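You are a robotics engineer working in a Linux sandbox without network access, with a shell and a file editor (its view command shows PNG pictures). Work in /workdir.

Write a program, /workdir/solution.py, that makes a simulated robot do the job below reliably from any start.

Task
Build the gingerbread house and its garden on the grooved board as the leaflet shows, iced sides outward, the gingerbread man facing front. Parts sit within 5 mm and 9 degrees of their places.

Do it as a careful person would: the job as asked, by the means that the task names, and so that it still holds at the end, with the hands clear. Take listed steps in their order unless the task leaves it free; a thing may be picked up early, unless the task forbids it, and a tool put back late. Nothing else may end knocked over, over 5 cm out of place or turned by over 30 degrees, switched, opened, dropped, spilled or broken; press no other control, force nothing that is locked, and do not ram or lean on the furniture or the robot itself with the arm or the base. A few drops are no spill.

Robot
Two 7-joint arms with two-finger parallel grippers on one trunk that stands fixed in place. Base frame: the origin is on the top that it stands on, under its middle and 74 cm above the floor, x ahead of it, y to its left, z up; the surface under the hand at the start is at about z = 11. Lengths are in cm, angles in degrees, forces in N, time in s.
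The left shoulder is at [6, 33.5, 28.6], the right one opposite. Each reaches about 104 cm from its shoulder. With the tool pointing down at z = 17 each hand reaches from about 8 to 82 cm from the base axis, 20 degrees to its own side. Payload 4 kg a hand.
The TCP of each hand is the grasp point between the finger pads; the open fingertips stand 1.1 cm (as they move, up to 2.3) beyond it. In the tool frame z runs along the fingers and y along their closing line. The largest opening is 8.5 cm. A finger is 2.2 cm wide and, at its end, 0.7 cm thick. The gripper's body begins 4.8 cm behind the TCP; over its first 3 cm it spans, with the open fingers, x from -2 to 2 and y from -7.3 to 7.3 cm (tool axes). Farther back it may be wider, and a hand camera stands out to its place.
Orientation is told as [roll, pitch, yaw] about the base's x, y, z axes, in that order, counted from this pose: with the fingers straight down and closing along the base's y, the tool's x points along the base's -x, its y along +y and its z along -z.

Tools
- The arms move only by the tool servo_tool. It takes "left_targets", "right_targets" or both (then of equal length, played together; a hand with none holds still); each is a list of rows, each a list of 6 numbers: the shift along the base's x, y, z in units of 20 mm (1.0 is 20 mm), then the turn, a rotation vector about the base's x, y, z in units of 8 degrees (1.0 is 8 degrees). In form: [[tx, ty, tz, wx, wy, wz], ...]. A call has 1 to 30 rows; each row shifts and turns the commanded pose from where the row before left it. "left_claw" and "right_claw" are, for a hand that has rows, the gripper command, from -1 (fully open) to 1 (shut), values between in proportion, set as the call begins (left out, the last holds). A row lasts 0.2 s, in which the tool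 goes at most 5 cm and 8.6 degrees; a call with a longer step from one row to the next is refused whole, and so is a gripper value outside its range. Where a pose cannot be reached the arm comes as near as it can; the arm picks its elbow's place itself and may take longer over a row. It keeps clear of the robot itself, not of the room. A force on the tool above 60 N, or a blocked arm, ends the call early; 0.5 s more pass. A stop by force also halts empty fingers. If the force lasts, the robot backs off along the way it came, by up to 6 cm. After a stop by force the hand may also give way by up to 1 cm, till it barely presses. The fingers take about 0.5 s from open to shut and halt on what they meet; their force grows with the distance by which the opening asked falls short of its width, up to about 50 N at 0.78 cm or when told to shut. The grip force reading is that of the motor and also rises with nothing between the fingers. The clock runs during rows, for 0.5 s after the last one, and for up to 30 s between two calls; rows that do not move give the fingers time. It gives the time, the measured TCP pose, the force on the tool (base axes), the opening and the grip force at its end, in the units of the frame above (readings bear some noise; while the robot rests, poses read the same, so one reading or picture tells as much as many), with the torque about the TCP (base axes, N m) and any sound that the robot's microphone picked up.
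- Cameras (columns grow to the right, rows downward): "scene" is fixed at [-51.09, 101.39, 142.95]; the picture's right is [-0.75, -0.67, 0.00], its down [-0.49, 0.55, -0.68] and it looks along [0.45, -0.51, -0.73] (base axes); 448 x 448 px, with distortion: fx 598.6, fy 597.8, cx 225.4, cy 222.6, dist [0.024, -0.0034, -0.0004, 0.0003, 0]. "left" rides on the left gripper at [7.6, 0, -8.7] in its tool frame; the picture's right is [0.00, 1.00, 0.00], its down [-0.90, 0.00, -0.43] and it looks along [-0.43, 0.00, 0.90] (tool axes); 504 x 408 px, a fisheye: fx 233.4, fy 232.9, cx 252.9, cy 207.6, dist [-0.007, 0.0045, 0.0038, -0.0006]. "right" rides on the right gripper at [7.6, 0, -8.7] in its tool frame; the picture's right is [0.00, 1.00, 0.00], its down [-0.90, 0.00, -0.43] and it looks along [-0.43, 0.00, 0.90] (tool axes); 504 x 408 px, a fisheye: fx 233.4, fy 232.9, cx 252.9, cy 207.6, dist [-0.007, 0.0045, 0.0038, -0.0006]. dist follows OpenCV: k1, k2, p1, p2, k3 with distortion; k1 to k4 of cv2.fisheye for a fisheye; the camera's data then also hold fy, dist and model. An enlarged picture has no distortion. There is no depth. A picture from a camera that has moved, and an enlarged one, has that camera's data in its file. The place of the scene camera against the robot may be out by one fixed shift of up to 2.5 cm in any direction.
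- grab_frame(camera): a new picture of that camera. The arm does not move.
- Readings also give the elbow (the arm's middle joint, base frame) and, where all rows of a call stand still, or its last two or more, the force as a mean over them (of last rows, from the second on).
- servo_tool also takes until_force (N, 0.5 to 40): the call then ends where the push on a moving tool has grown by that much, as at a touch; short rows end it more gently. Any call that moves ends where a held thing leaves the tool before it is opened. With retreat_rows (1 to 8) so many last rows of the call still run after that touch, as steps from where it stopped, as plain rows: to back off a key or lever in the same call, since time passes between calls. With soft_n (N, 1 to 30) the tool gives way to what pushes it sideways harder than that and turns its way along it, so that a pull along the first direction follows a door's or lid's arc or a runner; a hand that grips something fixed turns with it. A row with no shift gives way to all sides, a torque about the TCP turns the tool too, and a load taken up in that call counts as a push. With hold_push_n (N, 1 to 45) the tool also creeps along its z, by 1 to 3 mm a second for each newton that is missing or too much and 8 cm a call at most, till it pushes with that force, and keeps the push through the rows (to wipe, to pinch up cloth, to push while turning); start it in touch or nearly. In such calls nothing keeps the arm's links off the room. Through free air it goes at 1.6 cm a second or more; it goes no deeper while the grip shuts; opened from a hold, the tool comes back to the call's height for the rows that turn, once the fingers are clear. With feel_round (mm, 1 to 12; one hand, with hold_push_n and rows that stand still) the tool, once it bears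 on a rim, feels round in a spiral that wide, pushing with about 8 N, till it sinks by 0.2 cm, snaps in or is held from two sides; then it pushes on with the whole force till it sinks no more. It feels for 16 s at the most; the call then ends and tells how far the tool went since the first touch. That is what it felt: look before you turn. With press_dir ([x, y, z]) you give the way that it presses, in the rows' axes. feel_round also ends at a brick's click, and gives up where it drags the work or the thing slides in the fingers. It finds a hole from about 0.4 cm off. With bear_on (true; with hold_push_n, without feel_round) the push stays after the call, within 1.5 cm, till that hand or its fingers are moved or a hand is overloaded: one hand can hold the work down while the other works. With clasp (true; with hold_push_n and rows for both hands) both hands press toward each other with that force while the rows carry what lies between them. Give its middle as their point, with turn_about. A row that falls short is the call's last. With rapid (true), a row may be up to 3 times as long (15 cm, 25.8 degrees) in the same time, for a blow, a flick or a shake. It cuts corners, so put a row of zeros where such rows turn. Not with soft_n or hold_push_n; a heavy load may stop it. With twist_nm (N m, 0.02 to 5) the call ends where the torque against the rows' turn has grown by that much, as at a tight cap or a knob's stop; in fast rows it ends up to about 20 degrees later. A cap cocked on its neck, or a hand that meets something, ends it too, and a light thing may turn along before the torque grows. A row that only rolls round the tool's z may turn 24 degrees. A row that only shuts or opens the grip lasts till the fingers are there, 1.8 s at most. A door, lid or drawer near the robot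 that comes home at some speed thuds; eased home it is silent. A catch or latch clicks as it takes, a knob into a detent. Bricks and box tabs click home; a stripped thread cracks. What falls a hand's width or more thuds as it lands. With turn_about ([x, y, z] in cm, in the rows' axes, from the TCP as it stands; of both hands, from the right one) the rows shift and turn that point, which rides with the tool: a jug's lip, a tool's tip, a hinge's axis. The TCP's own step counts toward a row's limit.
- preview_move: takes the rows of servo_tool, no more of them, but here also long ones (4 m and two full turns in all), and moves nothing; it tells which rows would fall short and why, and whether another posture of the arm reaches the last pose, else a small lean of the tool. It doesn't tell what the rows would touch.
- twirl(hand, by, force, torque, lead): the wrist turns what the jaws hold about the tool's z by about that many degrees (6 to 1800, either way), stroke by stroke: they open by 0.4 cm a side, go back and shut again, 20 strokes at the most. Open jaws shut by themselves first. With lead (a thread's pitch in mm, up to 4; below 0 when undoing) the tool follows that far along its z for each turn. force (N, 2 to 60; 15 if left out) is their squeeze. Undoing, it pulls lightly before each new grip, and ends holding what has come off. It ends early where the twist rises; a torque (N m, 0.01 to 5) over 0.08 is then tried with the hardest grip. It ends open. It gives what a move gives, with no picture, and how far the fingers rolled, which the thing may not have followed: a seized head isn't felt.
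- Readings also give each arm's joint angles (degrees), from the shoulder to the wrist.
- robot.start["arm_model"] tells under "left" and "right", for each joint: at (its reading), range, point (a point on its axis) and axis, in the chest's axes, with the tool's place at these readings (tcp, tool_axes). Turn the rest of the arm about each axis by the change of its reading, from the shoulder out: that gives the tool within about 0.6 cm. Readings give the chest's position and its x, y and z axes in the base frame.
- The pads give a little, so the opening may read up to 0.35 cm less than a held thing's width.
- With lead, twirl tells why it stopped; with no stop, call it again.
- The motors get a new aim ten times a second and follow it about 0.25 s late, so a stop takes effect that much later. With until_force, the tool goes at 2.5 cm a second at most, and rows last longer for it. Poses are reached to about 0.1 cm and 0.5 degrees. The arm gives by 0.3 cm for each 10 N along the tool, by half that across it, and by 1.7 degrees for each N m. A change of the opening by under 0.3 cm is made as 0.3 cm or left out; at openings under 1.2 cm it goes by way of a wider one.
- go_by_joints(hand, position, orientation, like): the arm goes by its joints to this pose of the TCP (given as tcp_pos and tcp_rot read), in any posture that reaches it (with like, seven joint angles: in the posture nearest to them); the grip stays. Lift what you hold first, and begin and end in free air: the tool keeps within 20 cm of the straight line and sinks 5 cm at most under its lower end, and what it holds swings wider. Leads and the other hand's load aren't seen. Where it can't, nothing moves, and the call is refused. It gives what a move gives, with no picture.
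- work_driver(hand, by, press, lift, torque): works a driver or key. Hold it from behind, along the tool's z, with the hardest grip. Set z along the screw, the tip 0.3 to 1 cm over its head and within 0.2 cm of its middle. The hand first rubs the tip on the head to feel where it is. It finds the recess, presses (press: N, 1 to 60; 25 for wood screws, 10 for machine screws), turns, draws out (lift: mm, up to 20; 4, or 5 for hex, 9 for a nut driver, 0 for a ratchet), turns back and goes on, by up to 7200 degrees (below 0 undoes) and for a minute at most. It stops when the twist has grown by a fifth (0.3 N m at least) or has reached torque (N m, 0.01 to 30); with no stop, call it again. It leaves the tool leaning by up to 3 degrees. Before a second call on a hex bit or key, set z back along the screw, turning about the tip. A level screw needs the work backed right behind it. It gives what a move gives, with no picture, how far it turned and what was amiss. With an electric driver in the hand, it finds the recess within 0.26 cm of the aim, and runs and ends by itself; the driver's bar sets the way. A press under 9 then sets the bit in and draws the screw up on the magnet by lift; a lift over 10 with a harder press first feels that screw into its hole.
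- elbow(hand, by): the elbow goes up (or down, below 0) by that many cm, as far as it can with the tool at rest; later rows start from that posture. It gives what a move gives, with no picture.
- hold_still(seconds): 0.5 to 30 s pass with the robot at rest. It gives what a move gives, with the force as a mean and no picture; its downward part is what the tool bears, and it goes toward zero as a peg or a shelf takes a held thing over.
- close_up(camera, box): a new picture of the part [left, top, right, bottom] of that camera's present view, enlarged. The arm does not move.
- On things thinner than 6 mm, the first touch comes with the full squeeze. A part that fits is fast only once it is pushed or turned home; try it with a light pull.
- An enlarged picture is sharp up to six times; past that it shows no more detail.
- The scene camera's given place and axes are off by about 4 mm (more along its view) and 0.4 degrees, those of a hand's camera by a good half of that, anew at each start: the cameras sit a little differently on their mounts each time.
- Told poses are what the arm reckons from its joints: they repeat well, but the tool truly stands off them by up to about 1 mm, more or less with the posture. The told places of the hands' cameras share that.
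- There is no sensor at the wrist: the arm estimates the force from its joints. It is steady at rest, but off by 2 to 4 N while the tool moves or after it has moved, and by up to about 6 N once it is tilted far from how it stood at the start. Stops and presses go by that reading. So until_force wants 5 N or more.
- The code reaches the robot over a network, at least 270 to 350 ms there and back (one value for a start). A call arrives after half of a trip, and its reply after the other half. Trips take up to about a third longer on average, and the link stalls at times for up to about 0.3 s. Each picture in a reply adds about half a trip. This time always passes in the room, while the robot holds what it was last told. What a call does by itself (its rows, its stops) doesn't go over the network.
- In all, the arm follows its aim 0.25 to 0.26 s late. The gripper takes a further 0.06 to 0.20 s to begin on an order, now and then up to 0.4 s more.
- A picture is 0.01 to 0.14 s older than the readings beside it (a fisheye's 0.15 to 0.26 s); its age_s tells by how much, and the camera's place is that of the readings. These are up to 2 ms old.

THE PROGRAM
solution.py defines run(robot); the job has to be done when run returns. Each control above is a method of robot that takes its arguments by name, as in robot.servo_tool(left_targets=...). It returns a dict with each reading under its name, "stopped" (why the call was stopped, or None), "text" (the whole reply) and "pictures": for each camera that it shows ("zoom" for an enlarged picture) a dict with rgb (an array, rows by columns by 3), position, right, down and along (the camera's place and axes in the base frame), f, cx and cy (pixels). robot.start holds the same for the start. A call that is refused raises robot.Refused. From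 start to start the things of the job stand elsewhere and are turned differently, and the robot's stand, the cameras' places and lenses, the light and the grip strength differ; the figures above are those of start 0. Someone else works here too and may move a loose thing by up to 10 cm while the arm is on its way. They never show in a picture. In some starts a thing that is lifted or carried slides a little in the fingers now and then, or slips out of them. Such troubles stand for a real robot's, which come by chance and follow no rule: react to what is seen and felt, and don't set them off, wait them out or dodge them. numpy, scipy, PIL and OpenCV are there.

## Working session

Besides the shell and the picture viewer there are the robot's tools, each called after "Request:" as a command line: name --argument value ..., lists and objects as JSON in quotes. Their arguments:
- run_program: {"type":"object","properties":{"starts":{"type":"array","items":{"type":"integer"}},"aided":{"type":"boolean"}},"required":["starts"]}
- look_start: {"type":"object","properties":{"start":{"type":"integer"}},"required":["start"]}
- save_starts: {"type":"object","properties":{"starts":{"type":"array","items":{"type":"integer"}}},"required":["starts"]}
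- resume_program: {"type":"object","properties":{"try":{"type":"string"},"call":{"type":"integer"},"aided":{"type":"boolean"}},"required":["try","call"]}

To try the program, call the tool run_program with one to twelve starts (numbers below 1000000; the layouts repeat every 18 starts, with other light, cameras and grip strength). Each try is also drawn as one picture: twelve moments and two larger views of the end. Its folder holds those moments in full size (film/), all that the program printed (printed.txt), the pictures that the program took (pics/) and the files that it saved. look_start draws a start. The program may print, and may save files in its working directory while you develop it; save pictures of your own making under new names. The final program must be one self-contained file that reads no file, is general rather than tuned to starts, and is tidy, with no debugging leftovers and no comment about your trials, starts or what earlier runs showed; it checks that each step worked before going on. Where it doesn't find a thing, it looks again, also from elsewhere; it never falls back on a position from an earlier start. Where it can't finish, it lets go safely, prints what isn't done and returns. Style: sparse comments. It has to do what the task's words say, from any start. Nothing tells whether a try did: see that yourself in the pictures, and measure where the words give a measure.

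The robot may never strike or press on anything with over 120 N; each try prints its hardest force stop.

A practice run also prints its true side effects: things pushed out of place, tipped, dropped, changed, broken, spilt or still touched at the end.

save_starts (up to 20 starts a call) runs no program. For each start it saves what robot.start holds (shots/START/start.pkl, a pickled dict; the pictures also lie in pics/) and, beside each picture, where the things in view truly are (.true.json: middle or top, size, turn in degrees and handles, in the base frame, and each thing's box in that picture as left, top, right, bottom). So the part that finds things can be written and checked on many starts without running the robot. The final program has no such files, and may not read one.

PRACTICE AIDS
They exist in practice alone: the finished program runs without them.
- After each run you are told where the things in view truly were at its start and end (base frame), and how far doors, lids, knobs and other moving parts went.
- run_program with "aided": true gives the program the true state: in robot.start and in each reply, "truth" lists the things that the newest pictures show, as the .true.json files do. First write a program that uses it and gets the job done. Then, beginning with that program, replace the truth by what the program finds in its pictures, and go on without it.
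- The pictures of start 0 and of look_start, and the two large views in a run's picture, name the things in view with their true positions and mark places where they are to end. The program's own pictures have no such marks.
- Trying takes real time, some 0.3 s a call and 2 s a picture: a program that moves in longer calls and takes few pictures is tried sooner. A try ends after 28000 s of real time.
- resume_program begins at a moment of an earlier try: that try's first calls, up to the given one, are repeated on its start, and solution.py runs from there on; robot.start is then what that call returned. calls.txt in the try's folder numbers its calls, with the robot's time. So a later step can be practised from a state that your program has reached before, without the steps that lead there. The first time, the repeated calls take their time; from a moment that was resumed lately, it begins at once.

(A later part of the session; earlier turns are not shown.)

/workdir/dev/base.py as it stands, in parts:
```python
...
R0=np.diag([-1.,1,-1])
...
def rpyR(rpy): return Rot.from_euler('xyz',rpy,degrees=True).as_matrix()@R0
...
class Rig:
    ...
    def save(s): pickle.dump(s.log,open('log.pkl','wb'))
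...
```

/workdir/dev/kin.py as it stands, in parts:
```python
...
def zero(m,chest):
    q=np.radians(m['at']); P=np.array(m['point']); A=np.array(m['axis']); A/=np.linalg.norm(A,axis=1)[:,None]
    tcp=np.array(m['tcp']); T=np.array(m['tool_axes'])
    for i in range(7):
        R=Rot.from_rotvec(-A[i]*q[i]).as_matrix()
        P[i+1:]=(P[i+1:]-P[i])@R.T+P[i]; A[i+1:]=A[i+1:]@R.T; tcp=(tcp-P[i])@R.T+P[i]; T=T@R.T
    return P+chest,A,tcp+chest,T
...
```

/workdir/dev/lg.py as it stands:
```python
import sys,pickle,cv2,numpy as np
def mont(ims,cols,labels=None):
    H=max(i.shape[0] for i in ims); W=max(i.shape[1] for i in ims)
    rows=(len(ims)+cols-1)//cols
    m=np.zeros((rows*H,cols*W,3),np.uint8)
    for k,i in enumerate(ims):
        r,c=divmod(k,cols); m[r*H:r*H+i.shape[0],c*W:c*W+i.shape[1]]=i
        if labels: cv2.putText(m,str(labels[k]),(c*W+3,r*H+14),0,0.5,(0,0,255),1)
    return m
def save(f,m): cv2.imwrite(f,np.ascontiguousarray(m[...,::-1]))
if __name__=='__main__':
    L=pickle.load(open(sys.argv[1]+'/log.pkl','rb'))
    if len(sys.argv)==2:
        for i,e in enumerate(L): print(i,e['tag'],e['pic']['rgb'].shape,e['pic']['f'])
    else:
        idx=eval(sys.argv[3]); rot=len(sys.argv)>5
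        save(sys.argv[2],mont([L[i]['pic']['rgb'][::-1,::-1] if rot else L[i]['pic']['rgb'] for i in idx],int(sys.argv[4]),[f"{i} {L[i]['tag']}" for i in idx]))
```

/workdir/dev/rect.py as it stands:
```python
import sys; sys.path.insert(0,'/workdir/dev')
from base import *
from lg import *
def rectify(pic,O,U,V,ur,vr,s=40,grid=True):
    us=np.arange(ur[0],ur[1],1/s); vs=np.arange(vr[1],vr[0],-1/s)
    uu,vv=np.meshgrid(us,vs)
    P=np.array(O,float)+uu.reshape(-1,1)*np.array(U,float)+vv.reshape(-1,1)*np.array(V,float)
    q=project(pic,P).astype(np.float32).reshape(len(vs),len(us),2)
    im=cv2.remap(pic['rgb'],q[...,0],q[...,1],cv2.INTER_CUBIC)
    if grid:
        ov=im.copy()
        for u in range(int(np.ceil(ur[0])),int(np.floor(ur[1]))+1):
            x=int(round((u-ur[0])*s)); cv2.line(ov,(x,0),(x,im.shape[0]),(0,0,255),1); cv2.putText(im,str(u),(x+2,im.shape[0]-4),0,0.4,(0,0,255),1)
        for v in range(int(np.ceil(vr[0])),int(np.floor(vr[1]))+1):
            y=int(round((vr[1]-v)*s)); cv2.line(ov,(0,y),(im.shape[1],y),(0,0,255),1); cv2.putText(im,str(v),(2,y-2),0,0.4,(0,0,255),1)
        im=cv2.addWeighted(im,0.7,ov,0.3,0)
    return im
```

View /workdir/dev/a.png

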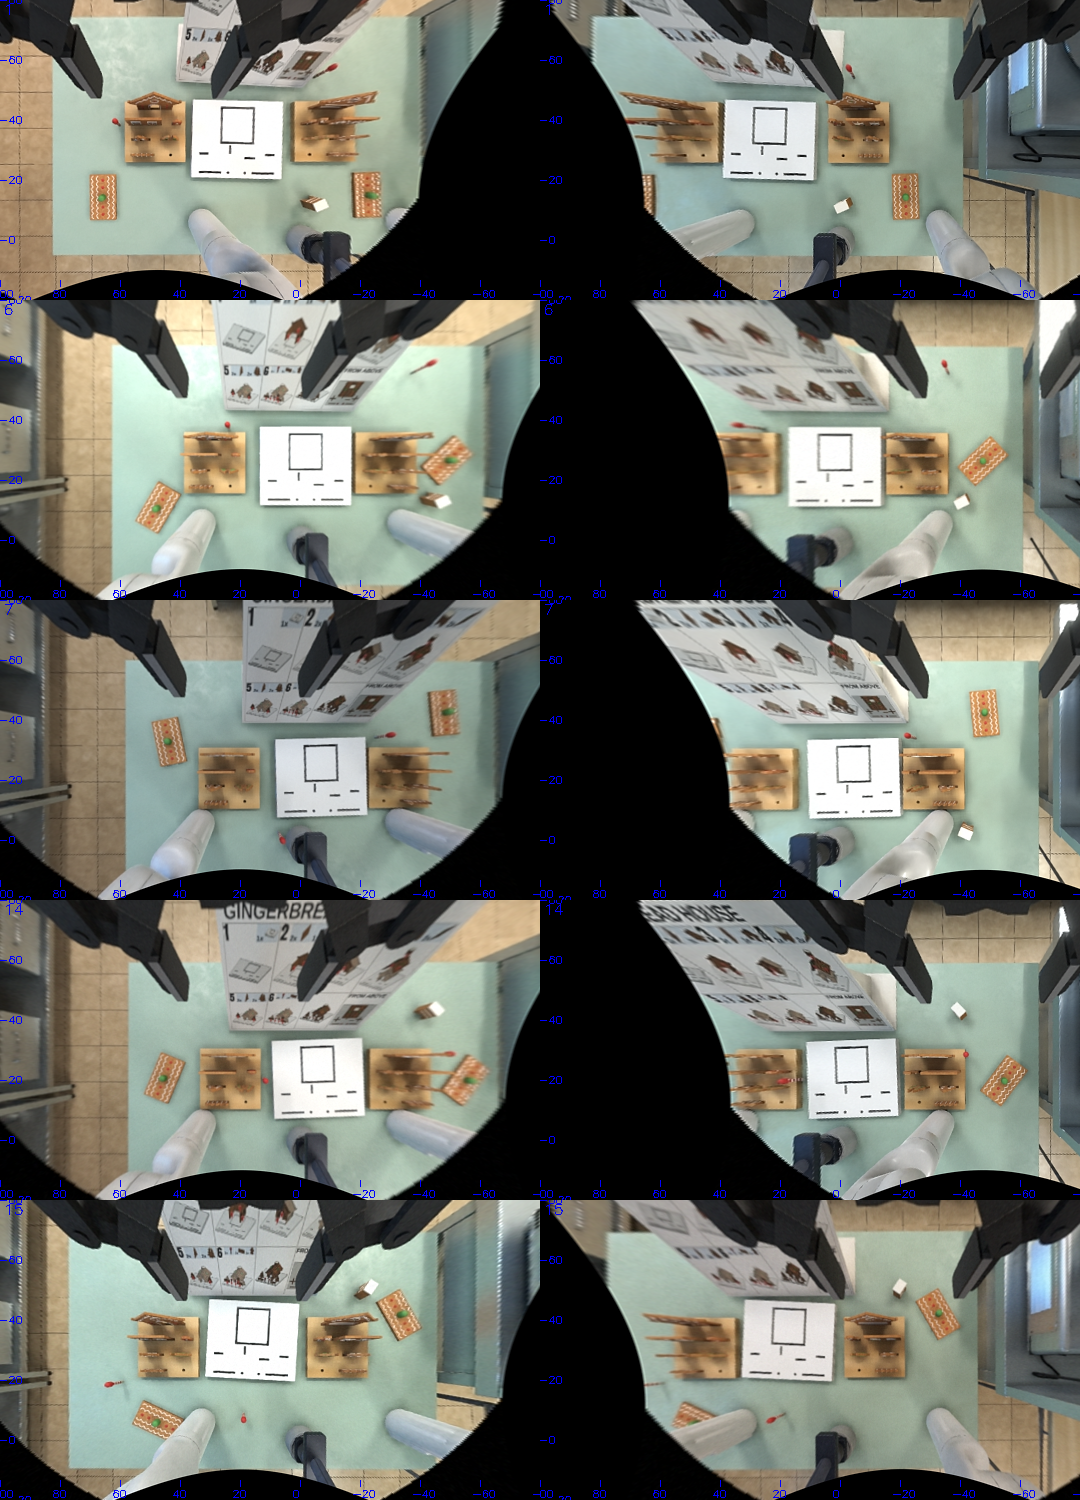

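```bash
cd /workdir
cat > dev/t6.py <<'E'
import numpy as np,re,sys,pickle
from scipy.spatial.transform import Rotation as Rot
sys.path.insert(0,'dev'); from kin import zero
np.set_printoptions(precision=1,suppress=True,linewidth=170)
s=pickle.load(open('shots/11/start.pkl','rb'))
M={h:zero(s['arm_model'][h],np.array(s['chest position'])) for h in('left','right')}
def fk(h,q):
    P,A,t,T=M[h]; R=np.eye(3); o=np.zeros(3); Ps=[];As=[]
    for i in range(7):
        p=R@P[i]+o; a=R@A[i]; Ps.append(p); As.append(a)
        Q=Rot.from_rotvec(a*np.radians(q[i])).as_matrix(); R=Q@R; o=Q@(o-p)+p
    tcp=R@t+o; Ps=np.array(Ps); As=np.array(As)
    return tcp,R@T.T,np.vstack([np.cross(As,tcp-Ps).T,As.T]),Ps
def follow(h,q,p1,R1,W,k=0,n=60):
    q=np.array(q,float); p0,R0,_,_=fk(h,q); w=Rot.from_matrix(R1@R0.T).as_rotvec()
    for i in range(1,n+1):
        for _ in range(2):
            p,R,J,_=fk(h,q); e=np.r_[p0+(p1-p0)*i/n-p,Rot.from_matrix(Rot.from_rotvec(w*i/n).as_matrix()@R0@R.T).as_rotvec()]
            q+=np.degrees(W*(J.T@np.linalg.solve((J*W)@J.T,e)))
    return q
for run in ('004_start11','005_start11'):
  last={}
  for l in open(f'runs/{run}/printed.txt'):
    m=re.search(r'(left|right) -> .* J \[(.*?)\]',l)
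    if not m:
        if 'joint angles' in l: last={}
        continue
    h=m[1]; q=np.array(eval(m[2]))
    if h in last and np.abs(q-last[h]).max()>15:
        p,R,_,Ps=fk(h,q)
        print(h[0],q,'d',q-last[h],'err',follow(h,last[h],p,R,np.ones(7))-q)
    last[h]=q
E
python3 dev/t6.py | head -40
```

```text
l [  6.3  43.2 -45.3  71.2  10.6  93.9 131.7] d [ -3.5  25.1  -0.8 -23.4 -16.3  29.1  13.4] err [-0.   0.  -0.1 -0.   0.   0.  -0. ]
l [ 16.9  36.5 -43.7  87.4  17.1  71.5 117.7] d [ 10.6  -6.7   1.6  16.2   6.5 -22.4 -14. ] err [ 0.1 -0.   0.1  0.  -0.1 -0.   0.1]
l [ 17.4 -10.4  15.2 132.5   3.9  47.6 175.5] d [  0.5 -46.9  58.9  45.1 -13.2 -23.9  57.8] err [-51.2   0.1 -42.3  -1.1 -12.    0.5  16.2]
l [136.6 -53.5 102.6  97.5  36.2  93.8 136.2] d [119.2 -43.1  87.4 -35.   32.3  46.2 -39.3] err [-124.6   83.8  -84.3   -1.1  -42.9  -13.5   52.1]
l [ 96.1 -54.8  96.8 117.7  49.1  92.4 155.8] d [-40.5  -1.3  -5.8  20.2  12.9  -1.4  19.6] err [-0.  -0.1 -0.1  0.   0.   0.1 -0.1]
r [-19.9  46.5 -61.3  91.5  23.8  85.6 133.6] d [ 43.2  32.   43.8 -34.7  -2.1  32.8  10.1] err [-0.7  1.1 -2.1 -0.   1.3  0.6 -1.5]
r [-29.   33.3 -71.6 119.2  14.6  69.7 127.6] d [ -9.1 -13.2 -10.3  27.7  -9.2 -15.9  -6. ] err [ 0.  -0.1  0.1  0.  -0.1 -0.   0.1]
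l [ 34.8   6.2  10.9 117.7  -1.1  56.2  66.8] d [ -8.8   0.  -10.   -0.2   1.5  -0.1  88.1] err [ 1.9 -0.   2.1  0.1 -0.3  0.   0.3]
l [ 22.8  -6.1  32.1 129.2   3.6  56.1  97.2] d [-12.  -12.3  21.2  11.5   4.8  -0.1  30.6] err [-4.5  0.4 -4.1 -0.1 -0.7 -0.   0.9]
l [  8.7  18.7  25.2 144.2 -22.6  20.4 126.6] d [-14.1  24.8  -6.9  15.  -26.2 -35.7  29.4] err [ 0.4  0.   0.5  0.  -0.5  0.1  0.5]
l [-36.2  29.6 -32.4 145.2  61.3  17.6  37.3] d [-44.9  10.9 -57.6   1.   83.9  -2.8 -89.3] err [ 33.8  -4.3  44.5   1.3 -93.3  -7.9  97.6]
l [-108.8   16.7 -111.   124.2   17.7   62.9   78.8] d [-65.  -11.1 -69.3 -19.4 -33.8  39.8  32.5] err [-1.4 -0.8 -0.4  0.  -0.9 -0.3  1.4]
l [-103.3  -12.6 -129.4   97.8  -10.6   74.1  -23.7] d [   5.5  -29.3  -18.4  -26.4  -28.3   11.2 -102.5] err [-1.2  0.3 -1.6  0.   0.5 -0.1 -0.5]
l [-115.4  -10.9 -144.5   97.5   -7.    74.2   62.6] d [-12.1   1.7 -15.1  -0.3   3.6   0.1  86.3] err [ 0.6 -0.1  0.8 -0.  -0.2  0.   0.2]
l [-131.1    7.8 -122.   124.     7.3   61.    95.3] d [-15.7  18.7  22.5  26.5  14.3 -13.2  32.7] err [ 0.3  0.1  0.2 -0.   0.1  0.  -0.1]
l [-166.   -26.8 -139.7  143.3  -46.9   23.2  157.9] d [-34.9 -34.6 -17.7  19.3 -54.2 -37.8  62.6] err [-1.2  0.4 -1.7  0.   1.3 -0.7 -1.4]
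l [-135.9  -23.2 -128.9  132.1  -30.6   36.9  119.9] d [-18.3 -16.3 -11.8  11.7 -23.4 -19.8  25.5] err [-0.5  0.2 -0.7  0.   0.4 -0.2 -0.5]
l [-113.7   -3.8 -115.1  117.8   -4.1   60.5   90.6] d [ 25.5  21.1  17.4 -15.5  29.7  26.6 -32.4] err [-1.6  0.2 -1.8  0.   0.3 -0.  -0.3]
l [ -92.1  -17.6 -112.7   97.1  -16.5   76.5  -17.5] d [  21.6  -13.8    2.4  -20.7  -12.4   16.  -108.1] err [ 1.4 -1.   2.7 -0.  -1.3  0.5  1.4]
l [-103.5  -12.7 -130.3   97.5  -10.    74.4   65.4] d [-11.4   4.9 -17.6   0.4   6.5  -2.1  82.9] err [-1.3  0.3 -1.8  0.   0.5 -0.1 -0.6]
l [-115.9   -3.6 -117.5  117.9   -3.8   60.4   90.1] d [-12.4   9.1  12.8  20.4   6.2 -14.   24.7] err [-1.6  0.2 -1.7  0.   0.3 -0.  -0.3]
l [-140.9  -25.2 -134.6  133.8  -34.2   32.6  123.2] d [-25.  -21.6 -17.1  15.9 -30.4 -27.8  33.1] err [ 0.7 -0.3  1.  -0.  -0.7  0.3  0.8]
l [-117.6   -6.6 -116.9  120.7   -7.2   56.4   94.4] d [ 27.2  21.4  22.1 -14.5  32.6  27.7 -34. ] err [-1.3  0.3 -1.6  0.   0.4 -0.1 -0.5]
l [-133.8   -7.8 -113.1  120.3   -8.6   56.9  115.2] d [-16.2  -1.2   3.8  -0.4  -1.4   0.5  20.8] err [ 0.7 -0.2  0.9 -0.  -0.3  0.1  0.4]
l [-153.7  -24.  -127.   131.9  -32.    37.5  140.5] d [-19.9 -16.2 -13.9  11.6 -23.4 -19.4  25.3] err [-0.2  0.1 -0.3  0.   0.2 -0.1 -0.2]
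l [-130.3   -4.6 -112.1  117.7   -5.    60.4  110.6] d [ 25.7  21.4  17.3 -15.5  31.3  25.4 -33.9] err [ 1.3 -0.3  1.6 -0.  -0.4  0.1  0.4]
l [ -87.5  -21.  -104.1   97.3  -20.6   78.   -12.9] d [  42.8  -16.4    8.   -20.4  -15.6   17.6 -123.5] err [-10.8   6.9 -19.3   0.2   8.7  -3.2  -9.6]
l [ -99.4  -13.6 -125.    97.7  -11.3   74.5   66.6] d [-11.9   7.4 -20.9   0.4   9.3  -3.5  79.5] err [-0.8  0.3 -1.1  0.   0.4 -0.1 -0.4]
l [-127.1   -5.4 -108.1  117.8   -6.    60.4  111.7] d [-27.7   8.2  16.9  20.1   5.3 -14.1  45.1] err [ 1.2 -0.4  1.5 -0.  -0.4  0.1  0.5]
l [-155.8  -27.1 -128.7  133.6  -38.5   34.7  146.9] d [-28.7 -21.7 -20.6  15.8 -32.5 -25.7  35.2] err [-0.3  0.1 -0.4  0.   0.3 -0.2 -0.3]
l [-129.6   -8.7 -107.8  120.5  -10.1   56.9  117. ] d [ 30.4  21.1  25.6 -14.6  34.5  25.9 -35.5] err [ 0. -0.  0. -0. -0.  0.  0.]
l [-136.   -31.8 -129.9  124.8  -38.8   40.1  122.9] d [-15.3 -13.9 -15.   12.  -20.2 -20.5  19. ] err [-0.  0. -0.  0.  0. -0. -0.]
l [-118.6  -16.  -113.6  110.4  -16.3   63.7  101.3] d [ 19.   17.7  18.2 -15.3  25.8  25.8 -24.5] err [ 0.5 -0.3  0.9 -0.  -0.4  0.1  0.5]
l [-84.4 -34.1 -85.4  97.  -33.6  86.8   2.1] d [ 34.2 -18.1  28.2 -13.4 -17.3  23.1 -99.2] err [ 0.   0.2 -0.2 -0.   0.2 -0.1 -0.2]
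l [ -91.   -18.  -111.    97.5  -17.2   76.4   73.3] d [ -6.6  16.1 -25.6   0.5  16.4 -10.4  71.2] err [ 0.2 -0.1  0.3 -0.  -0.2  0.1  0.2]
l [-104.2  -12.4 -131.    97.8   -9.9   74.1  155.2] d [-13.2   5.6 -20.    0.3   7.3  -2.3  81.9] err [ 0.2 -0.   0.2 -0.  -0.1  0.   0.1]
l [ -90.8  -18.2 -110.4   97.4  -17.6   76.7   73.6] d [ 13.4  -5.8  20.6  -0.4  -7.7   2.6 -81.6] err [-0.6  0.4 -1.1  0.   0.5 -0.2 -0.6]
l [-117.3  -16.9 -111.1  110.3  -17.5   64.5  103.2] d [-26.5   1.3  -0.7  12.9   0.1 -12.2  29.6] err [ 0.5 -0.3  0.8 -0.  -0.4  0.2  0.5]
l [-137.6  -34.9 -131.1  125.7  -44.    38.3  128.1] d [-20.3 -18.  -20.   15.4 -26.5 -26.2  24.9] err [-0.1  0.1 -0.2  0.   0.2 -0.1 -0.2]
l [-119.1  -18.9 -112.   112.8  -20.2   61.3  106.1] d [ 21.2  18.4  22.5 -13.9  28.3  26.  -26. ] err [-0.1  0.1 -0.2  0.   0.1 -0.  -0.1]
```

```bash
cd /workdir; python3 dev/lg.py runs/004_start11 dev/a.png "[12,13,14,18,27,29,40,21]" 4; python3 - <<'E'
import sys; sys.path.insert(0,'dev')
from base import *
np.set_printoptions(precision=4,suppress=True)
for run,i in (('004_start11',0),('004_start11',12),('004_start11',30),('007_start1',4),('007_start1',5)):
    e=pickle.load(open(f'runs/{run}/log.pkl','rb'))[i]; p=e['pic']
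    for h in('left','right'):
        t=np.array(e['state'][h+'_tcp_pos']); R=rpyR(e['state'][h+'_tcp_rot'])
        if np.linalg.norm(t-p['position'])<13: print(h,R.T@(p['position']-t),R.T@np.array(p['along']),R.T@np.array(p['right']))
print({k:v for k,v in p.items() if k!='rgb'})
E
```

```text
left [ 7.5624  0.0529 -8.7145] [-0.4287 -0.0001  0.9034] [0.0012 1.     0.0007]
left [ 7.6175 -0.0202 -8.6535] [-0.4283  0.0017  0.9037] [ 0.0005  1.     -0.0016]
right [ 7.5126 -0.015  -8.7363] [-0.4306 -0.0003  0.9026] [0.0006 1.     0.0006]
left [ 7.5644  0.0961 -8.7036] [-0.4309  0.0006  0.9024] [-0.0021  1.     -0.0017]
right [ 7.5935 -0.1094 -8.7803] [-0.4299  0.0014  0.9029] [ 0.0033  1.     -0.    ]
{'position': array([47.58, -6.42, 38.79]), 'right': array([-0.0019, -1.    ,  0.0035]), 'down': array([-0.9006,  0.0032,  0.4346]), 'along': array([-0.4346, -0.0023, -0.9006]), 'f': 233.4, 'cx': 252.9, 'cy': 207.6, 'fy': 232.9, 'dist': array([-0.007 ,  0.0045,  0.0038, -0.0006]), 'model': 'fisheye', 'age_s': 0.209}
```

View /workdir/dev/a.png

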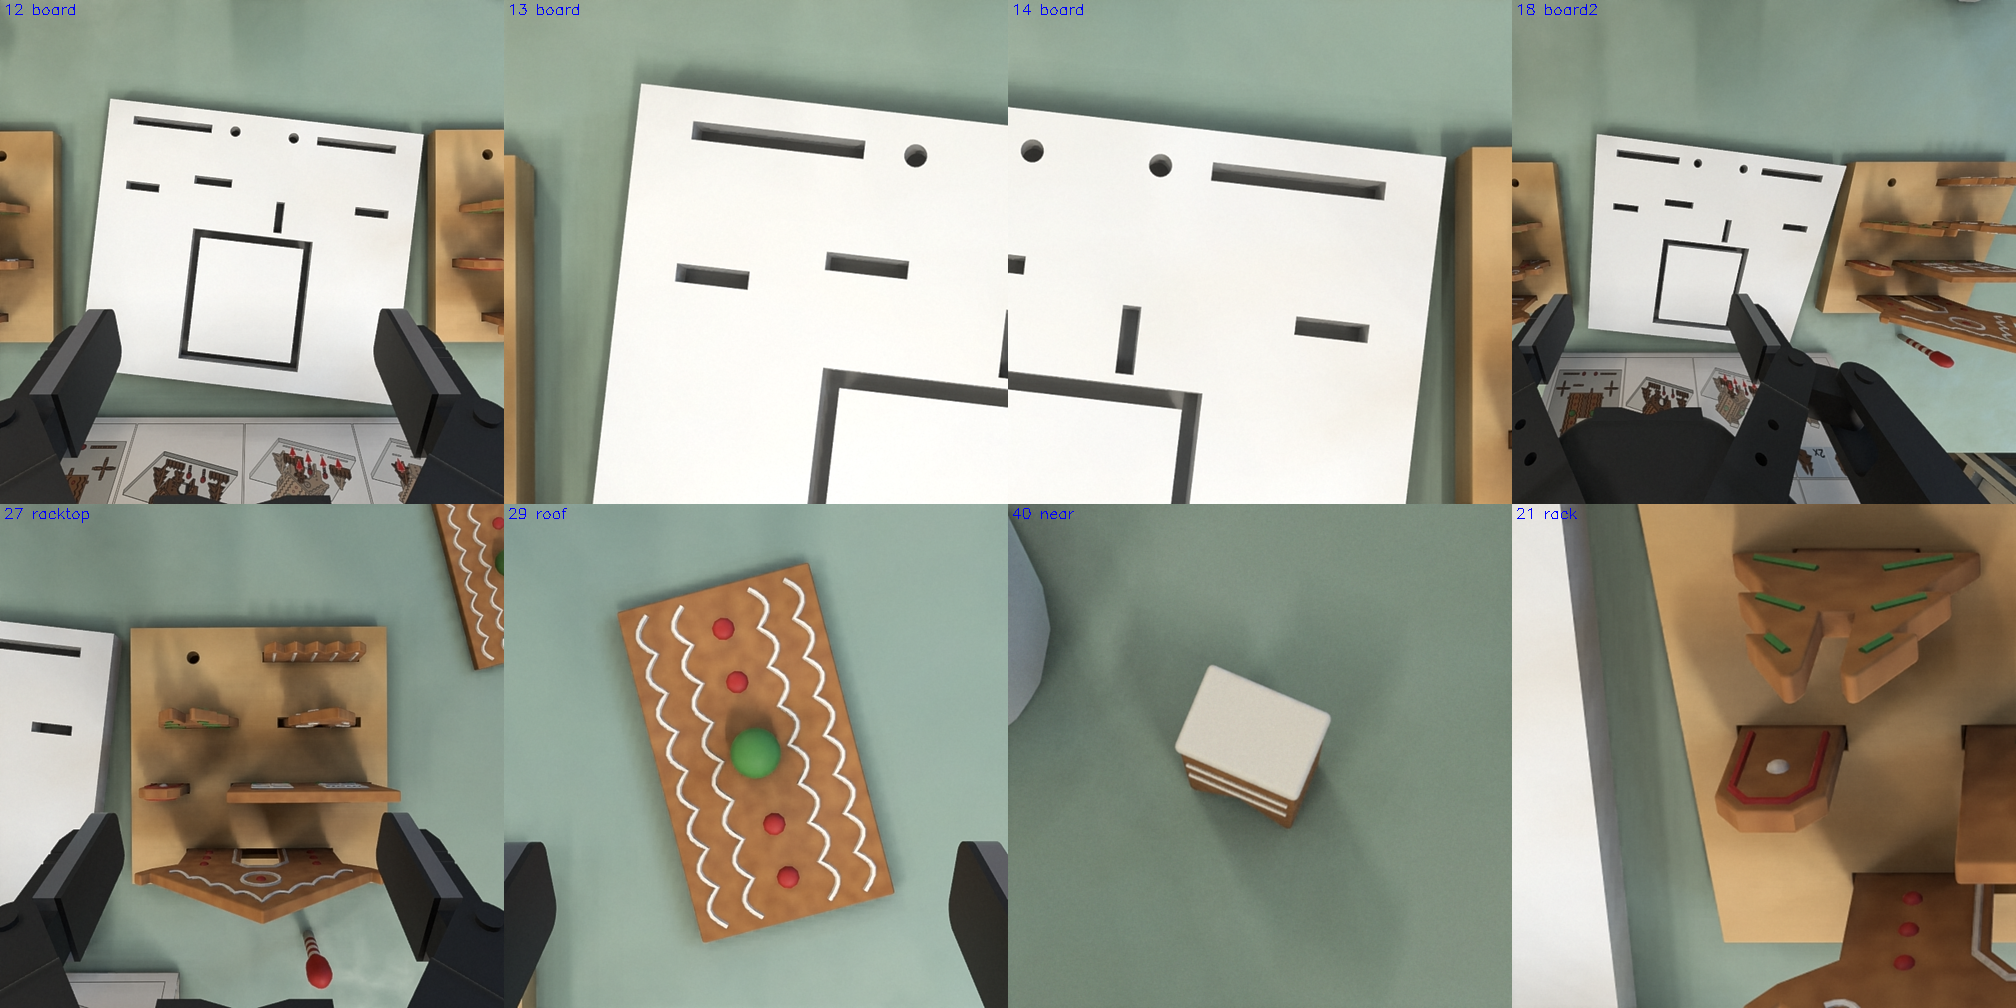

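```bash
cd /workdir; mkdir -p src; cat > src/m0_geom.py <<'E'
"""Builds the gingerbread house and its garden. Lengths are in cm, poses are 4x4 matrices."""
import itertools

import cv2
import numpy as np
from scipy.spatial.transform import Rotation

HANDS = ("left", "right")
OTHER = {"left": "right", "right": "left"}
SIDE = {"left": 1.0, "right": -1.0}


class Trouble(Exception):
    """A step did not work."""


# ---------------------------------------------------------------- geometry

def rodrigues(vector):
    return cv2.Rodrigues(np.asarray(vector, float))[0]


def rotvec(matrix):
    return Rotation.from_matrix(matrix[:3, :3]).as_rotvec()


def frame(rotation, position):
    pose = np.eye(4)
    pose[:3, :3], pose[:3, 3] = rotation, position
    return pose


def shift(x=0.0, y=0.0, z=0.0):
    return frame(np.eye(3), (x, y, z))


def turn(axis, degrees):
    return frame(rodrigues(np.eye(3)["xyz".index(axis)] * np.radians(degrees)), 0.0)


def nudge(six):
    return frame(rodrigues(six[3:]), six[:3])


def inverse(pose):
    return frame(pose[:3, :3].T, -pose[:3, :3].T @ pose[:3, 3])


def carry(pose, points):
    return np.asarray(points, float) @ pose[:3, :3].T + pose[:3, 3]


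def difference(a, b):
    """Shift and turn from pose a to pose b, in a's axes."""
    step = inverse(a) @ b
    return np.r_[step[:3, 3], rotvec(step)]


def unit(vectors):
    return vectors / (np.linalg.norm(vectors, axis=-1, keepdims=True) + 1e-12)


def heading(pose):
    return np.degrees(np.arctan2(pose[1, 0], pose[0, 0]))


def level(pose, z=0.0):
    return shift(pose[0, 3], pose[1, 3], z) @ turn("z", heading(pose))


def wrap(degrees):
    return (degrees + 180.0) % 360.0 - 180.0


def rectangle(x0, x1, y0, y1):
    return [(x0, y0), (x1, y0), (x1, y1), (x0, y1)]


def circle(radius, x=0.0, y=0.0, corners=20):
    angles = np.arange(corners) * 2 * np.pi / corners
    return np.c_[x + radius * np.cos(angles), y + radius * np.sin(angles)]


def mirrored(half):
    return list(half) + [(-x, y) for x, y in reversed(half) if x]


def spread(a, b, spacing, inset=0.0):
    length = np.linalg.norm(b - a)
    inset = min(inset, 0.45 * length)
    count = max(1, round((length - 2 * inset) / spacing))
    along = inset + (np.arange(count) + 0.5) / count * (length - 2 * inset)
    return a + along[:, None] * (b - a) / length
E
python3 - <<'E'
import sys; sys.path.insert(0,'dev')
from base import *
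np.set_printoptions(precision=4,suppress=True)
o=[]
for s in range(18):
    d=pickle.load(open(f'shots/{s}/start.pkl','rb'))
    for h in('left','right'):
        p=d['pictures'][h]; t=np.array(d[h+'_tcp_pos']); R=rpyR(d[h+'_tcp_rot'])
        o.append(np.r_[R.T@(p['position']-t),R.T@np.array(p['along']),p['f'],p['cx'],p['cy']])
o=np.array(o); print(o.mean(0),o.std(0),np.degrees(np.arctan2(o[:,3].mean(),o[:,5].mean())))
E
```

```text
[  7.5681  -0.0016  -8.7262  -0.4303   0.0003   0.9027 233.4    252.9
 207.6   ] [0.0535 0.0527 0.0309 0.001  0.001  0.0005 0.     0.     0.    ] -25.48794249380212
```

```bash
cd /workdir; cat > src/m1_shapes.py <<'E'


# ---------------------------------------------------------------- shapes

UPRIGHT = turn("x", 90)


class Shape:
    """A solid made of prisms (outline, low, high, placement), with samples on its edges."""

    def __init__(self, prisms, spacing=0.3, colour="biscuit"):
        self.colour, self.faces, self.corners = colour, [], []
        samples, cloud = [], []
        for outline, low, high, place in prisms:
            ring = np.array(outline, float)
            if cv2.contourArea(ring.astype(np.float32), True) < 0:
                ring = ring[::-1]
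            steps = np.roll(ring, -1, 0) - ring
            sides = unit(np.c_[steps[:, 1], -steps[:, 0], 0 * steps[:, 0]]) @ place[:3, :3].T
            lower, upper = (carry(place, np.c_[ring, np.full(len(ring), z)]) for z in (low, high))
            axis = place[:3, 2]
            self.faces += [lower, upper]
            self.corners += [*lower, *upper]
            for i in range(len(ring)):
                j = (i + 1) % len(ring)
                self.faces.append(np.array([lower[i], lower[j], upper[j], upper[i]]))
                edges = [(lower[i], lower[j], -axis), (upper[i], upper[j], axis)]
                if np.cross(sides[i], sides[j]) @ axis > 0:
                    edges.append((lower[j], upper[j], sides[j]))
                for a, b, other in edges:
                    samples += [np.r_[p, unit(b - a), sides[i], other] for p in spread(a, b, spacing, 0.15)]
                    cloud += [*spread(a, b, 0.6), b]
            grid = np.mgrid[-16:16:1.0, -16:16:1.0].reshape(2, -1).T
            inside = np.array([cv2.pointPolygonTest(ring.astype(np.float32), tuple(p), False) > 0 for p in grid])
            for z in (low, high):
                cloud += list(carry(place, np.c_[grid[inside], np.full(inside.sum(), z)]))
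        self.samples, self.cloud, self.corners = np.array(samples), np.array(cloud), np.array(self.corners)
        self.middle = (self.corners.min(0) + self.corners.max(0)) / 2
        self.radius = np.linalg.norm(self.corners - self.middle, axis=1).max()

    def outline(self, eye):
        """Points, directions and outward normals of the edges that are in silhouette from eye."""
        points, along, first, second = np.split(self.samples, 4, axis=1)
        sight = eye - points
        keep = ((first * sight).sum(1) > 0) != ((second * sight).sum(1) > 0)
        return points[keep], along[keep], (first + second)[keep]


class Slab(Shape):
    """A flat block, known by the rims of its top and of the holes in it."""

    def __init__(self, outline, height, holes, islands, colour):
        super().__init__([(outline, 0.0, height, np.eye(4))], 0.5, colour)
        rims = []
        for rings, sign, spacing in (([outline], 1, 0.5), (islands, 1, 0.35), (holes, -1, 0.3)):
            for ring in rings:
                ring = np.c_[np.array(ring, float), np.full(len(ring), height)]
                for a, b in zip(ring, np.roll(ring, -1, 0)):
                    along = unit(b - a)
                    outward = sign * np.array([along[1], -along[0], 0.0])
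                    rims += [np.r_[p, along, outward] for p in spread(a, b, spacing, 0.2)]
        self.rims = np.array(rims)

    def outline(self, eye):
        return np.split(self.rims, 3, axis=1)


THICK, TOP, SEAT = 0.7, 1.8, 0.4


def plate(half_outline):
    return Shape([(mirrored(half_outline), -THICK / 2, THICK / 2, UPRIGHT)])


def slot(u, v, length, width=0.78):
    return rectangle(u - length / 2, u + length / 2, v - width / 2, v + width / 2)


BOARD = Slab(
    rectangle(-14.5, 14.5, -12.5, 12.5), TOP,
    [slot(0, 4.5, 10.98, 12.04), slot(-2.15, -3.4, 0.78, 2.88), slot(4.2, -6.0, 3.48)]
    + [slot(s * 10.6, -4.8, 3.08) for s in (-1, 1)] + [slot(s * 8.5, -10.8, 7.28) for s in (-1, 1)]
    + [circle(0.49, s * 2.7, -10.8, 10) for s in (-1, 1)],
    [slot(0, 4.5, 9.42, 10.48)], "white")
E
cat > src/m2_vision.py <<'E'


# ---------------------------------------------------------------- vision

MOUNT = shift(7.57, 0.0, -8.73) @ turn("y", -25.49) @ turn("z", 90)

COLOURS = {
    "white": lambda r, g, b: np.minimum(np.minimum(r, g), b),
    "biscuit": lambda r, g, b: 2.0 * (r - 0.5 * (g + b)) / (r + g + b + 0.12),
}


class View:
    """A picture with its lens and the place of its camera."""

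    def __init__(self, picture, mount=MOUNT, white=(255.0, 255.0, 255.0)):
        axes = np.array([picture[key] for key in ("right", "down", "along")], float).T
        self.tool = frame(Rotation.from_matrix(axes).as_matrix(), picture["position"]) @ inverse(MOUNT)
        self.pose = self.tool @ mount
        self.rgb = np.asarray(picture["rgb"], np.float32) / np.float32(white)
        self.size = np.array(self.rgb.shape[1::-1])
        self.focal = np.array([picture["f"], picture.get("fy", picture["f"])])
        self.centre = np.array([picture["cx"], picture["cy"]])
        self.fisheye = picture["dist"] if picture.get("model") == "fisheye" else None
        self.hidden = np.zeros(self.rgb.shape[:2], np.uint8)
        self.layers = {}

    def project(self, points):
        local = (points - self.pose[:3, 3]) @ self.pose[:3, :3]
        if self.fisheye is None:
            return local[..., :2] / np.maximum(local[..., 2:], 0.5) * self.focal + self.centre
        radius = np.linalg.norm(local[..., :2], axis=-1, keepdims=True) + 1e-9
        angle = np.arctan2(radius, local[..., 2:])
        bent = angle * np.polyval([*self.fisheye[::-1], 1.0], np.minimum(angle, 1.3) ** 2)
        return local[..., :2] / radius * bent * self.focal + self.centre

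    def scale(self, point):
        """Pixels to the centimetre at that point."""
        return self.focal[0] / np.linalg.norm(point - self.pose[:3, 3])

    def layer(self, colour):
        if colour not in self.layers:
            smooth = cv2.GaussianBlur(self.rgb, (0, 0), 0.8)
            self.layers[colour] = COLOURS[colour](*cv2.split(smooth)).astype(np.float32)
        return self.layers[colour]

    def paint(self, shape, pose):
        mask = np.zeros_like(self.hidden)
        pixels = self.project(carry(pose, np.concatenate(shape.faces)))
        pixels = np.round(np.clip(pixels, -4000, 4000) * 8).astype(np.int32)
        for polygon in np.split(pixels, np.cumsum([len(face) for face in shape.faces])[:-1]):
            cv2.fillPoly(mask, [polygon], 1, shift=3)
        return mask

    def free(self, pixels):
        x, y = np.round(np.clip(pixels, 0, self.size - 1)).astype(int).T
        return ((pixels > 3) & (pixels < self.size - 4)).all(-1) & (self.hidden[y, x] == 0).T


def sample(image, pixels):
    pixels = np.asarray(pixels, np.float32)
    return cv2.remap(image, pixels[..., 0], pixels[..., 1], cv2.INTER_LINEAR, borderMode=cv2.BORDER_REPLICATE)


def visible_outline(view, shape, pose):
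    """Outline points of the shape that the view can show, their pixels and outward pixel normals."""
    points, along, outward = shape.outline(carry(inverse(pose), view.pose[:3, 3]))
    pixels = view.project(carry(pose, points))
    tangent = unit(view.project(carry(pose, points + 0.01 * along)) - pixels)
    normal = np.c_[-tangent[:, 1], tangent[:, 0]]
    normal *= np.sign(((view.project(carry(pose, points + 0.01 * outward)) - pixels) * normal).sum(1))[:, None]
    keep = view.free(pixels)
    if keep.any() and not isinstance(shape, Slab):
        keep &= sample(view.paint(shape, pose), (pixels + 2.5 * normal)[None])[0] == 0
    return points[keep], pixels[keep], normal[keep]


def edge_offsets(image, pixels, normal, reach):
    """How far along each normal the image falls most steeply, and by how much."""
    steps = np.arange(-np.ceil(reach) - 2, np.ceil(reach) + 2.1, 0.5)
    profile = sample(image, pixels[:, None] + steps[None, :, None] * normal[:, None])
    fall, steps = profile[:, :-6] - profile[:, 6:], steps[3:-3]
    best = np.argmax(fall * np.exp(-0.35 * (steps / reach) ** 2), axis=1)
    rows, inner = np.arange(len(best)), np.clip(best, 1, len(steps) - 2)
    before, peak, after = (fall[rows, inner + k] for k in (-1, 0, 1))
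    fraction = np.clip(0.5 * (before - after) / np.minimum(before - 2 * peak + after, -1e-6), -1.5, 1.5)
    return steps[inner] + 0.5 * fraction, np.where(best == inner, peak, 0.0)


def fit(shape, pose, views, sigma, reaches, prior=None):
    """Fits the shape's outline to the views' edges. sigma is the doubt in the prior pose (cm, degrees).

    Returns the pose, and for each view how many outline points were expected and how many were found.
    """
    prior = pose if prior is None else prior
    stiffness = 1.0 / np.r_[sigma[:3], np.radians(sigma[3:])]
    probes = [np.eye(4)] + [nudge(1e-4 * axis) for axis in np.eye(6)]
    for reach in reaches:
        matches = []
        for view in views:
            points, pixels, normal = visible_outline(view, shape, pose)
            if len(points):
                width = max(2.0, reach * view.scale(carry(pose, shape.middle)))
                offset, contrast = edge_offsets(view.layer(shape.colour), pixels, normal, width)
                weight = np.clip((contrast - 0.04) / 0.1, 0.0, 1.0)
                matches.append((view, points, normal, (pixels * normal).sum(1) + offset, weight, width))
        for _ in range(4):
            rows, errors = [np.diag(stiffness)], [-stiffness * difference(prior, pose)]
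            tally = dict.fromkeys(views, (0, 0))
            for view, points, normal, goal, weight, width in matches:
                values = np.array([(view.project(carry(pose @ p, points)) * normal).sum(1) for p in probes])
                error = goal - values[0]
                trust = np.sqrt(weight) / (1 + (error / max(0.8, 0.3 * width)) ** 2) / 1.5
                rows.append((values[1:] - values[0]).T / 1e-4 * trust[:, None])
                errors.append(error * trust)
                tally[view] = (len(points), int(((np.abs(error) < 1.5) & (weight > 0.3)).sum()))
            pose = pose @ nudge(np.linalg.lstsq(np.vstack(rows), np.concatenate(errors), rcond=None)[0])
    return pose, np.array([tally[view] for view in views])
E
cat > dev/core.py <<'E'
import glob,pickle,sys,time
for f in sorted(glob.glob('/workdir/src/m*.py')): exec(compile(open(f).read(),f,'exec'))
np.set_printoptions(precision=3,suppress=True,linewidth=170)
sys.path.insert(0,'/workdir/dev')
from lg import mont,save
def load(run): return pickle.load(open(f'/workdir/runs/{run}/log.pkl','rb'))
def overlay(view,items,z=2,crop=None):
    im=cv2.resize(np.clip(view.rgb*255,0,255).astype(np.uint8),None,fx=z,fy=z,interpolation=cv2.INTER_CUBIC)
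    hid=cv2.resize(view.hidden,None,fx=z,fy=z,interpolation=cv2.INTER_NEAREST)>0
    im[hid]=(im[hid]*0.7+np.array([50,0,70])).astype(np.uint8)
    for shape,pose in items:
        P,px,n=visible_outline(view,shape,pose)
        if not len(P): continue
        o,c=edge_offsets(view.layer(shape.colour),px,n,3)
        for p,oo,cc in zip(px,o,c):
            cv2.circle(im,tuple(np.round(((p+.5)*z-.5)*8).astype(int)),8 if z>1 else 4,(0,0,255) if abs(oo)<1.5 and cc>.07 else (255,0,255),-1,shift=3)
    return im
E
cat > dev/t7.py <<'E'
from core import *
L=load('004_start11')
B=shift(37.2,7.2,0)@turn('z',-97)
print([t for t in L[12]['truth'] if 'board' in t['name']])
V=[View(L[i]['pic']) for i in range(11,19)]
t=time.time()
B,q=fit(BOARD,B,[V[1]],[1,1,.5,1,1,3],[1,.6,.3,.15,.1]); print(time.time()-t,B,q)
for v in V:
    b,q=fit(BOARD,B,[v],[1,1,.5,1,1,3],[.5,.3,.15,.1]); d=difference(B,b); print(d[:3],np.degrees(d[3:]),q)
B,q=fit(BOARD,B,V[2:6],[1,1,.5,1,1,3],[.15,.1])
# per-edge residuals in cm
from collections import defaultdict
acc=defaultdict(list)
for v in V[2:6]:
    P,px,n=visible_outline(v,BOARD,B); o,c=edge_offsets(v.layer('white'),px,n,4)
    for p,pp,nn,oo,cc in zip(P,px,n,o,c):
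        r=BOARD.rims[np.argmin(np.linalg.norm(BOARD.rims[:,:3]-p,axis=1))]; out=r[6:]
        k=(v.project(carry(B,p+.01*out))-pp)@nn/.01
        if cc>.15:
            if abs(out[0])>.999: acc[('u',round(p[0],2),round(out[0]),round(p[1]/8) if abs(p[0])<3 else 0)].append(p[0]+oo/k*out[0])
            elif abs(out[1])>.999: acc[('v',round(p[1],2),round(out[1]),int(np.sign(p[0])) if abs(p[1])<12.4 else 0)].append(p[1]+oo/k*out[1])
for k in sorted(acc): print(k,len(acc[k]),round(float(np.median(acc[k])),3),round(float(np.std(acc[k])),3))
E
python3 dev/t7.py
```

```text
[{'name': 'grooved board', 'centre': [37.4, 6.7, 0.9], 'size': [29.0, 25.0, 1.8], 'yaw': -97.0, 'tilt': 0, 'foot_top_z': [0.0, 1.8]}]
0.04146623611450195 [[-0.114  0.993  0.003 37.256]
 [-0.993 -0.114 -0.004  6.569]
 [-0.004 -0.004  1.    -0.209]
 [ 0.     0.     0.     1.   ]] [[666 633]]
[ 0.091 -0.042  0.011] [-0.119  0.064 -0.015] [[666 634]]
[ 0.  0. -0.] [-0.009  0.009 -0.001] [[666 633]]
[ 0.018 -0.003 -0.048] [-0.24   0.262 -0.064] [[249 241]]
[-0.048 -0.016 -0.071] [-0.218 -0.334  0.112] [[243 243]]
[ 0.039  0.001 -0.031] [0.172 0.495 0.098] [[235 213]]
[-0.048 -0.001  0.018] [ 0.271 -0.466 -0.002] [[237 220]]
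[ 0.093 -0.002  0.019] [-0.065 -0.03   0.102] [[666 633]]
[0.046 0.033 0.   ] [-0.07  -0.021  0.073] [[666 633]]
('u', np.float64(-14.5), -1, 0) 46 -14.495 0.01
('u', np.float64(-12.14), 1, 0) 2 -12.114 0.008
('u', np.float64(-9.06), -1, 0) 1 -9.049 0.0
('u', np.float64(-5.49), 1, 0) 53 -5.533 0.009
('u', np.float64(-4.86), -1, 0) 1 -4.863 0.0
('u', np.float64(-4.71), -1, 0) 39 -4.77 0.006
('u', np.float64(-2.54), 1, -1) 2 -2.563 0.001
('u', np.float64(-2.54), 1, 0) 11 -2.574 0.008
('u', np.float64(-1.76), -1, -1) 4 -1.822 0.014
('u', np.float64(-1.76), -1, 0) 22 -1.821 0.011
('u', np.float64(2.46), 1, -1) 2 2.461 0.004
('u', np.float64(4.71), 1, 0) 42 4.766 0.01
('u', np.float64(4.86), 1, 0) 1 4.855 0.0
('u', np.float64(5.49), -1, 0) 57 5.533 0.01
('u', np.float64(5.94), -1, 0) 1 5.919 0.0
('u', np.float64(9.06), 1, 0) 1 9.048 0.0
('u', np.float64(12.14), -1, 0) 2 12.129 0.001
('u', np.float64(14.5), 1, 0) 53 14.498 0.006
('v', np.float64(-12.5), -1, 0) 66 -12.504 0.004
('v', np.float64(-11.27), 1, -1) 1 -11.28 0.0
('v', np.float64(-11.27), 1, 1) 2 -11.277 0.002
('v', np.float64(-11.19), 1, -1) 23 -11.181 0.004
('v', np.float64(-11.19), 1, 1) 23 -11.181 0.004
('v', np.float64(-10.41), -1, -1) 23 -10.413 0.006
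('v', np.float64(-10.41), -1, 1) 23 -10.413 0.004
('v', np.float64(-10.33), -1, -1) 1 -10.316 0.0
('v', np.float64(-10.33), -1, 1) 2 -10.323 0.004
('v', np.float64(-6.39), 1, 1) 11 -6.372 0.005
('v', np.float64(-5.61), -1, 1) 11 -5.606 0.005
('v', np.float64(-5.19), 1, -1) 9 -5.177 0.007
('v', np.float64(-5.19), 1, 1) 9 -5.169 0.005
('v', np.float64(-4.84), 1, -1) 1 -4.82 0.0
('v', np.float64(-4.41), -1, -1) 18 -4.415 0.004
('v', np.float64(-4.41), -1, 1) 9 -4.406 0.003
('v', np.float64(-1.96), -1, -1) 2 -1.965 0.001
('v', np.float64(-1.52), 1, -1) 48 -1.515 0.007
('v', np.float64(-1.52), 1, 0) 4 -1.51 0.004
('v', np.float64(-1.52), 1, 1) 50 -1.514 0.006
('v', np.float64(-0.74), -1, -1) 38 -0.762 0.006
('v', np.float64(-0.74), -1, 1) 40 -0.76 0.008
('v', np.float64(9.74), 1, -1) 23 9.762 0.005
('v', np.float64(9.74), 1, 1) 16 9.756 0.011
('v', np.float64(10.52), -1, -1) 28 10.525 0.007
('v', np.float64(10.52), -1, 0) 2 10.518 0.01
('v', np.float64(10.52), -1, 1) 20 10.518 0.006
('v', np.float64(12.5), 1, 0) 59 12.491 0.006
```

```bash
cd /workdir; cat > dev/t8.py <<'E'
from rect import *
L=pickle.load(open('runs/005_start11/log.pkl','rb'))
ims=[]
for i in (1,3,7):
    s=L[i]['state']; t=np.array(s['left_tcp_pos']); R=rpyR(s['left_tcp_rot'])
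    ims.append(rectify(L[i]['pic'],t,R[:,1],-R[:,2],(-8,8),(-3,15),s=30))
s=L[9]['state']; t=np.array(s['left_tcp_pos']); R=rpyR(s['left_tcp_rot'])
ims.append(rectify(L[9]['pic'],t,R[:,0],-R[:,2],(-8,11),(-3,24),s=20))
ims=[np.clip(255*(i/255.)**.6,0,255).astype(np.uint8) for i in ims]
save('dev/a.png',np.hstack(ims))
E
python3 dev/t8.py
```

```text
(no output)
```

View /workdir/dev/a.png

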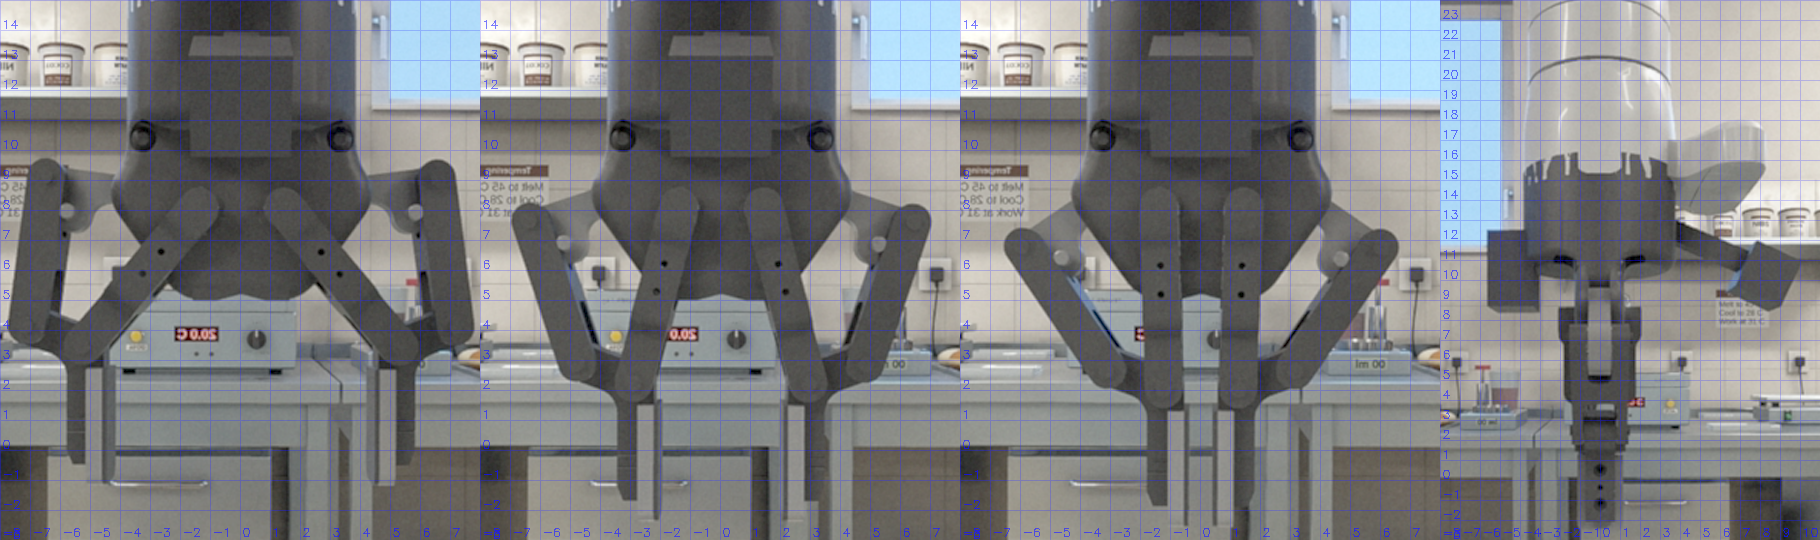

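```bash
cd /workdir; cat > dev/t9.py <<'E'
from rect import *
L=pickle.load(open('runs/005_start11/log.pkl','rb'))
ims=[]
for i,z,w in ((12,3.9,4.2),(16,6.8,3.6),(20,6.8,3.6)):
    s=L[i]['state']; t=np.array(s['left_tcp_pos']); R=rpyR(s['left_tcp_rot'])
    n=R[:,1]*np.sign((L[i]['pic']['position']-t)@R[:,1])
    ims.append(rectify(L[i]['pic'],t+R[:,2]*(z-.4)+n*.3,R[:,0],-R[:,2],(-w,w),(-.6,8.4),s=60))
L=pickle.load(open('runs/004_start11/log.pkl','rb'))
a=np.hstack(ims); 
b=[rectify(L[20]['pic'],[43.15,33.5,.4],[0,-1,0],[0,0,1],(-8.5,8.5),(0,13.4),s=40),
   rectify(L[31]['pic'],[43.15,-21.5,.4],[0,-1,0],[0,0,1],(-8.5,8.5),(0,13.4),s=40)]
b=np.hstack(b)
save('dev/a.png',mont([a,b],1))
save('dev/b.png',mont([L[i]['pic']['rgb'] for i in (20,22,23,24,31,32,33,34)],4,[20,22,23,24,31,32,33,34]))
E
python3 dev/t9.py
```

```text
(no output)
```

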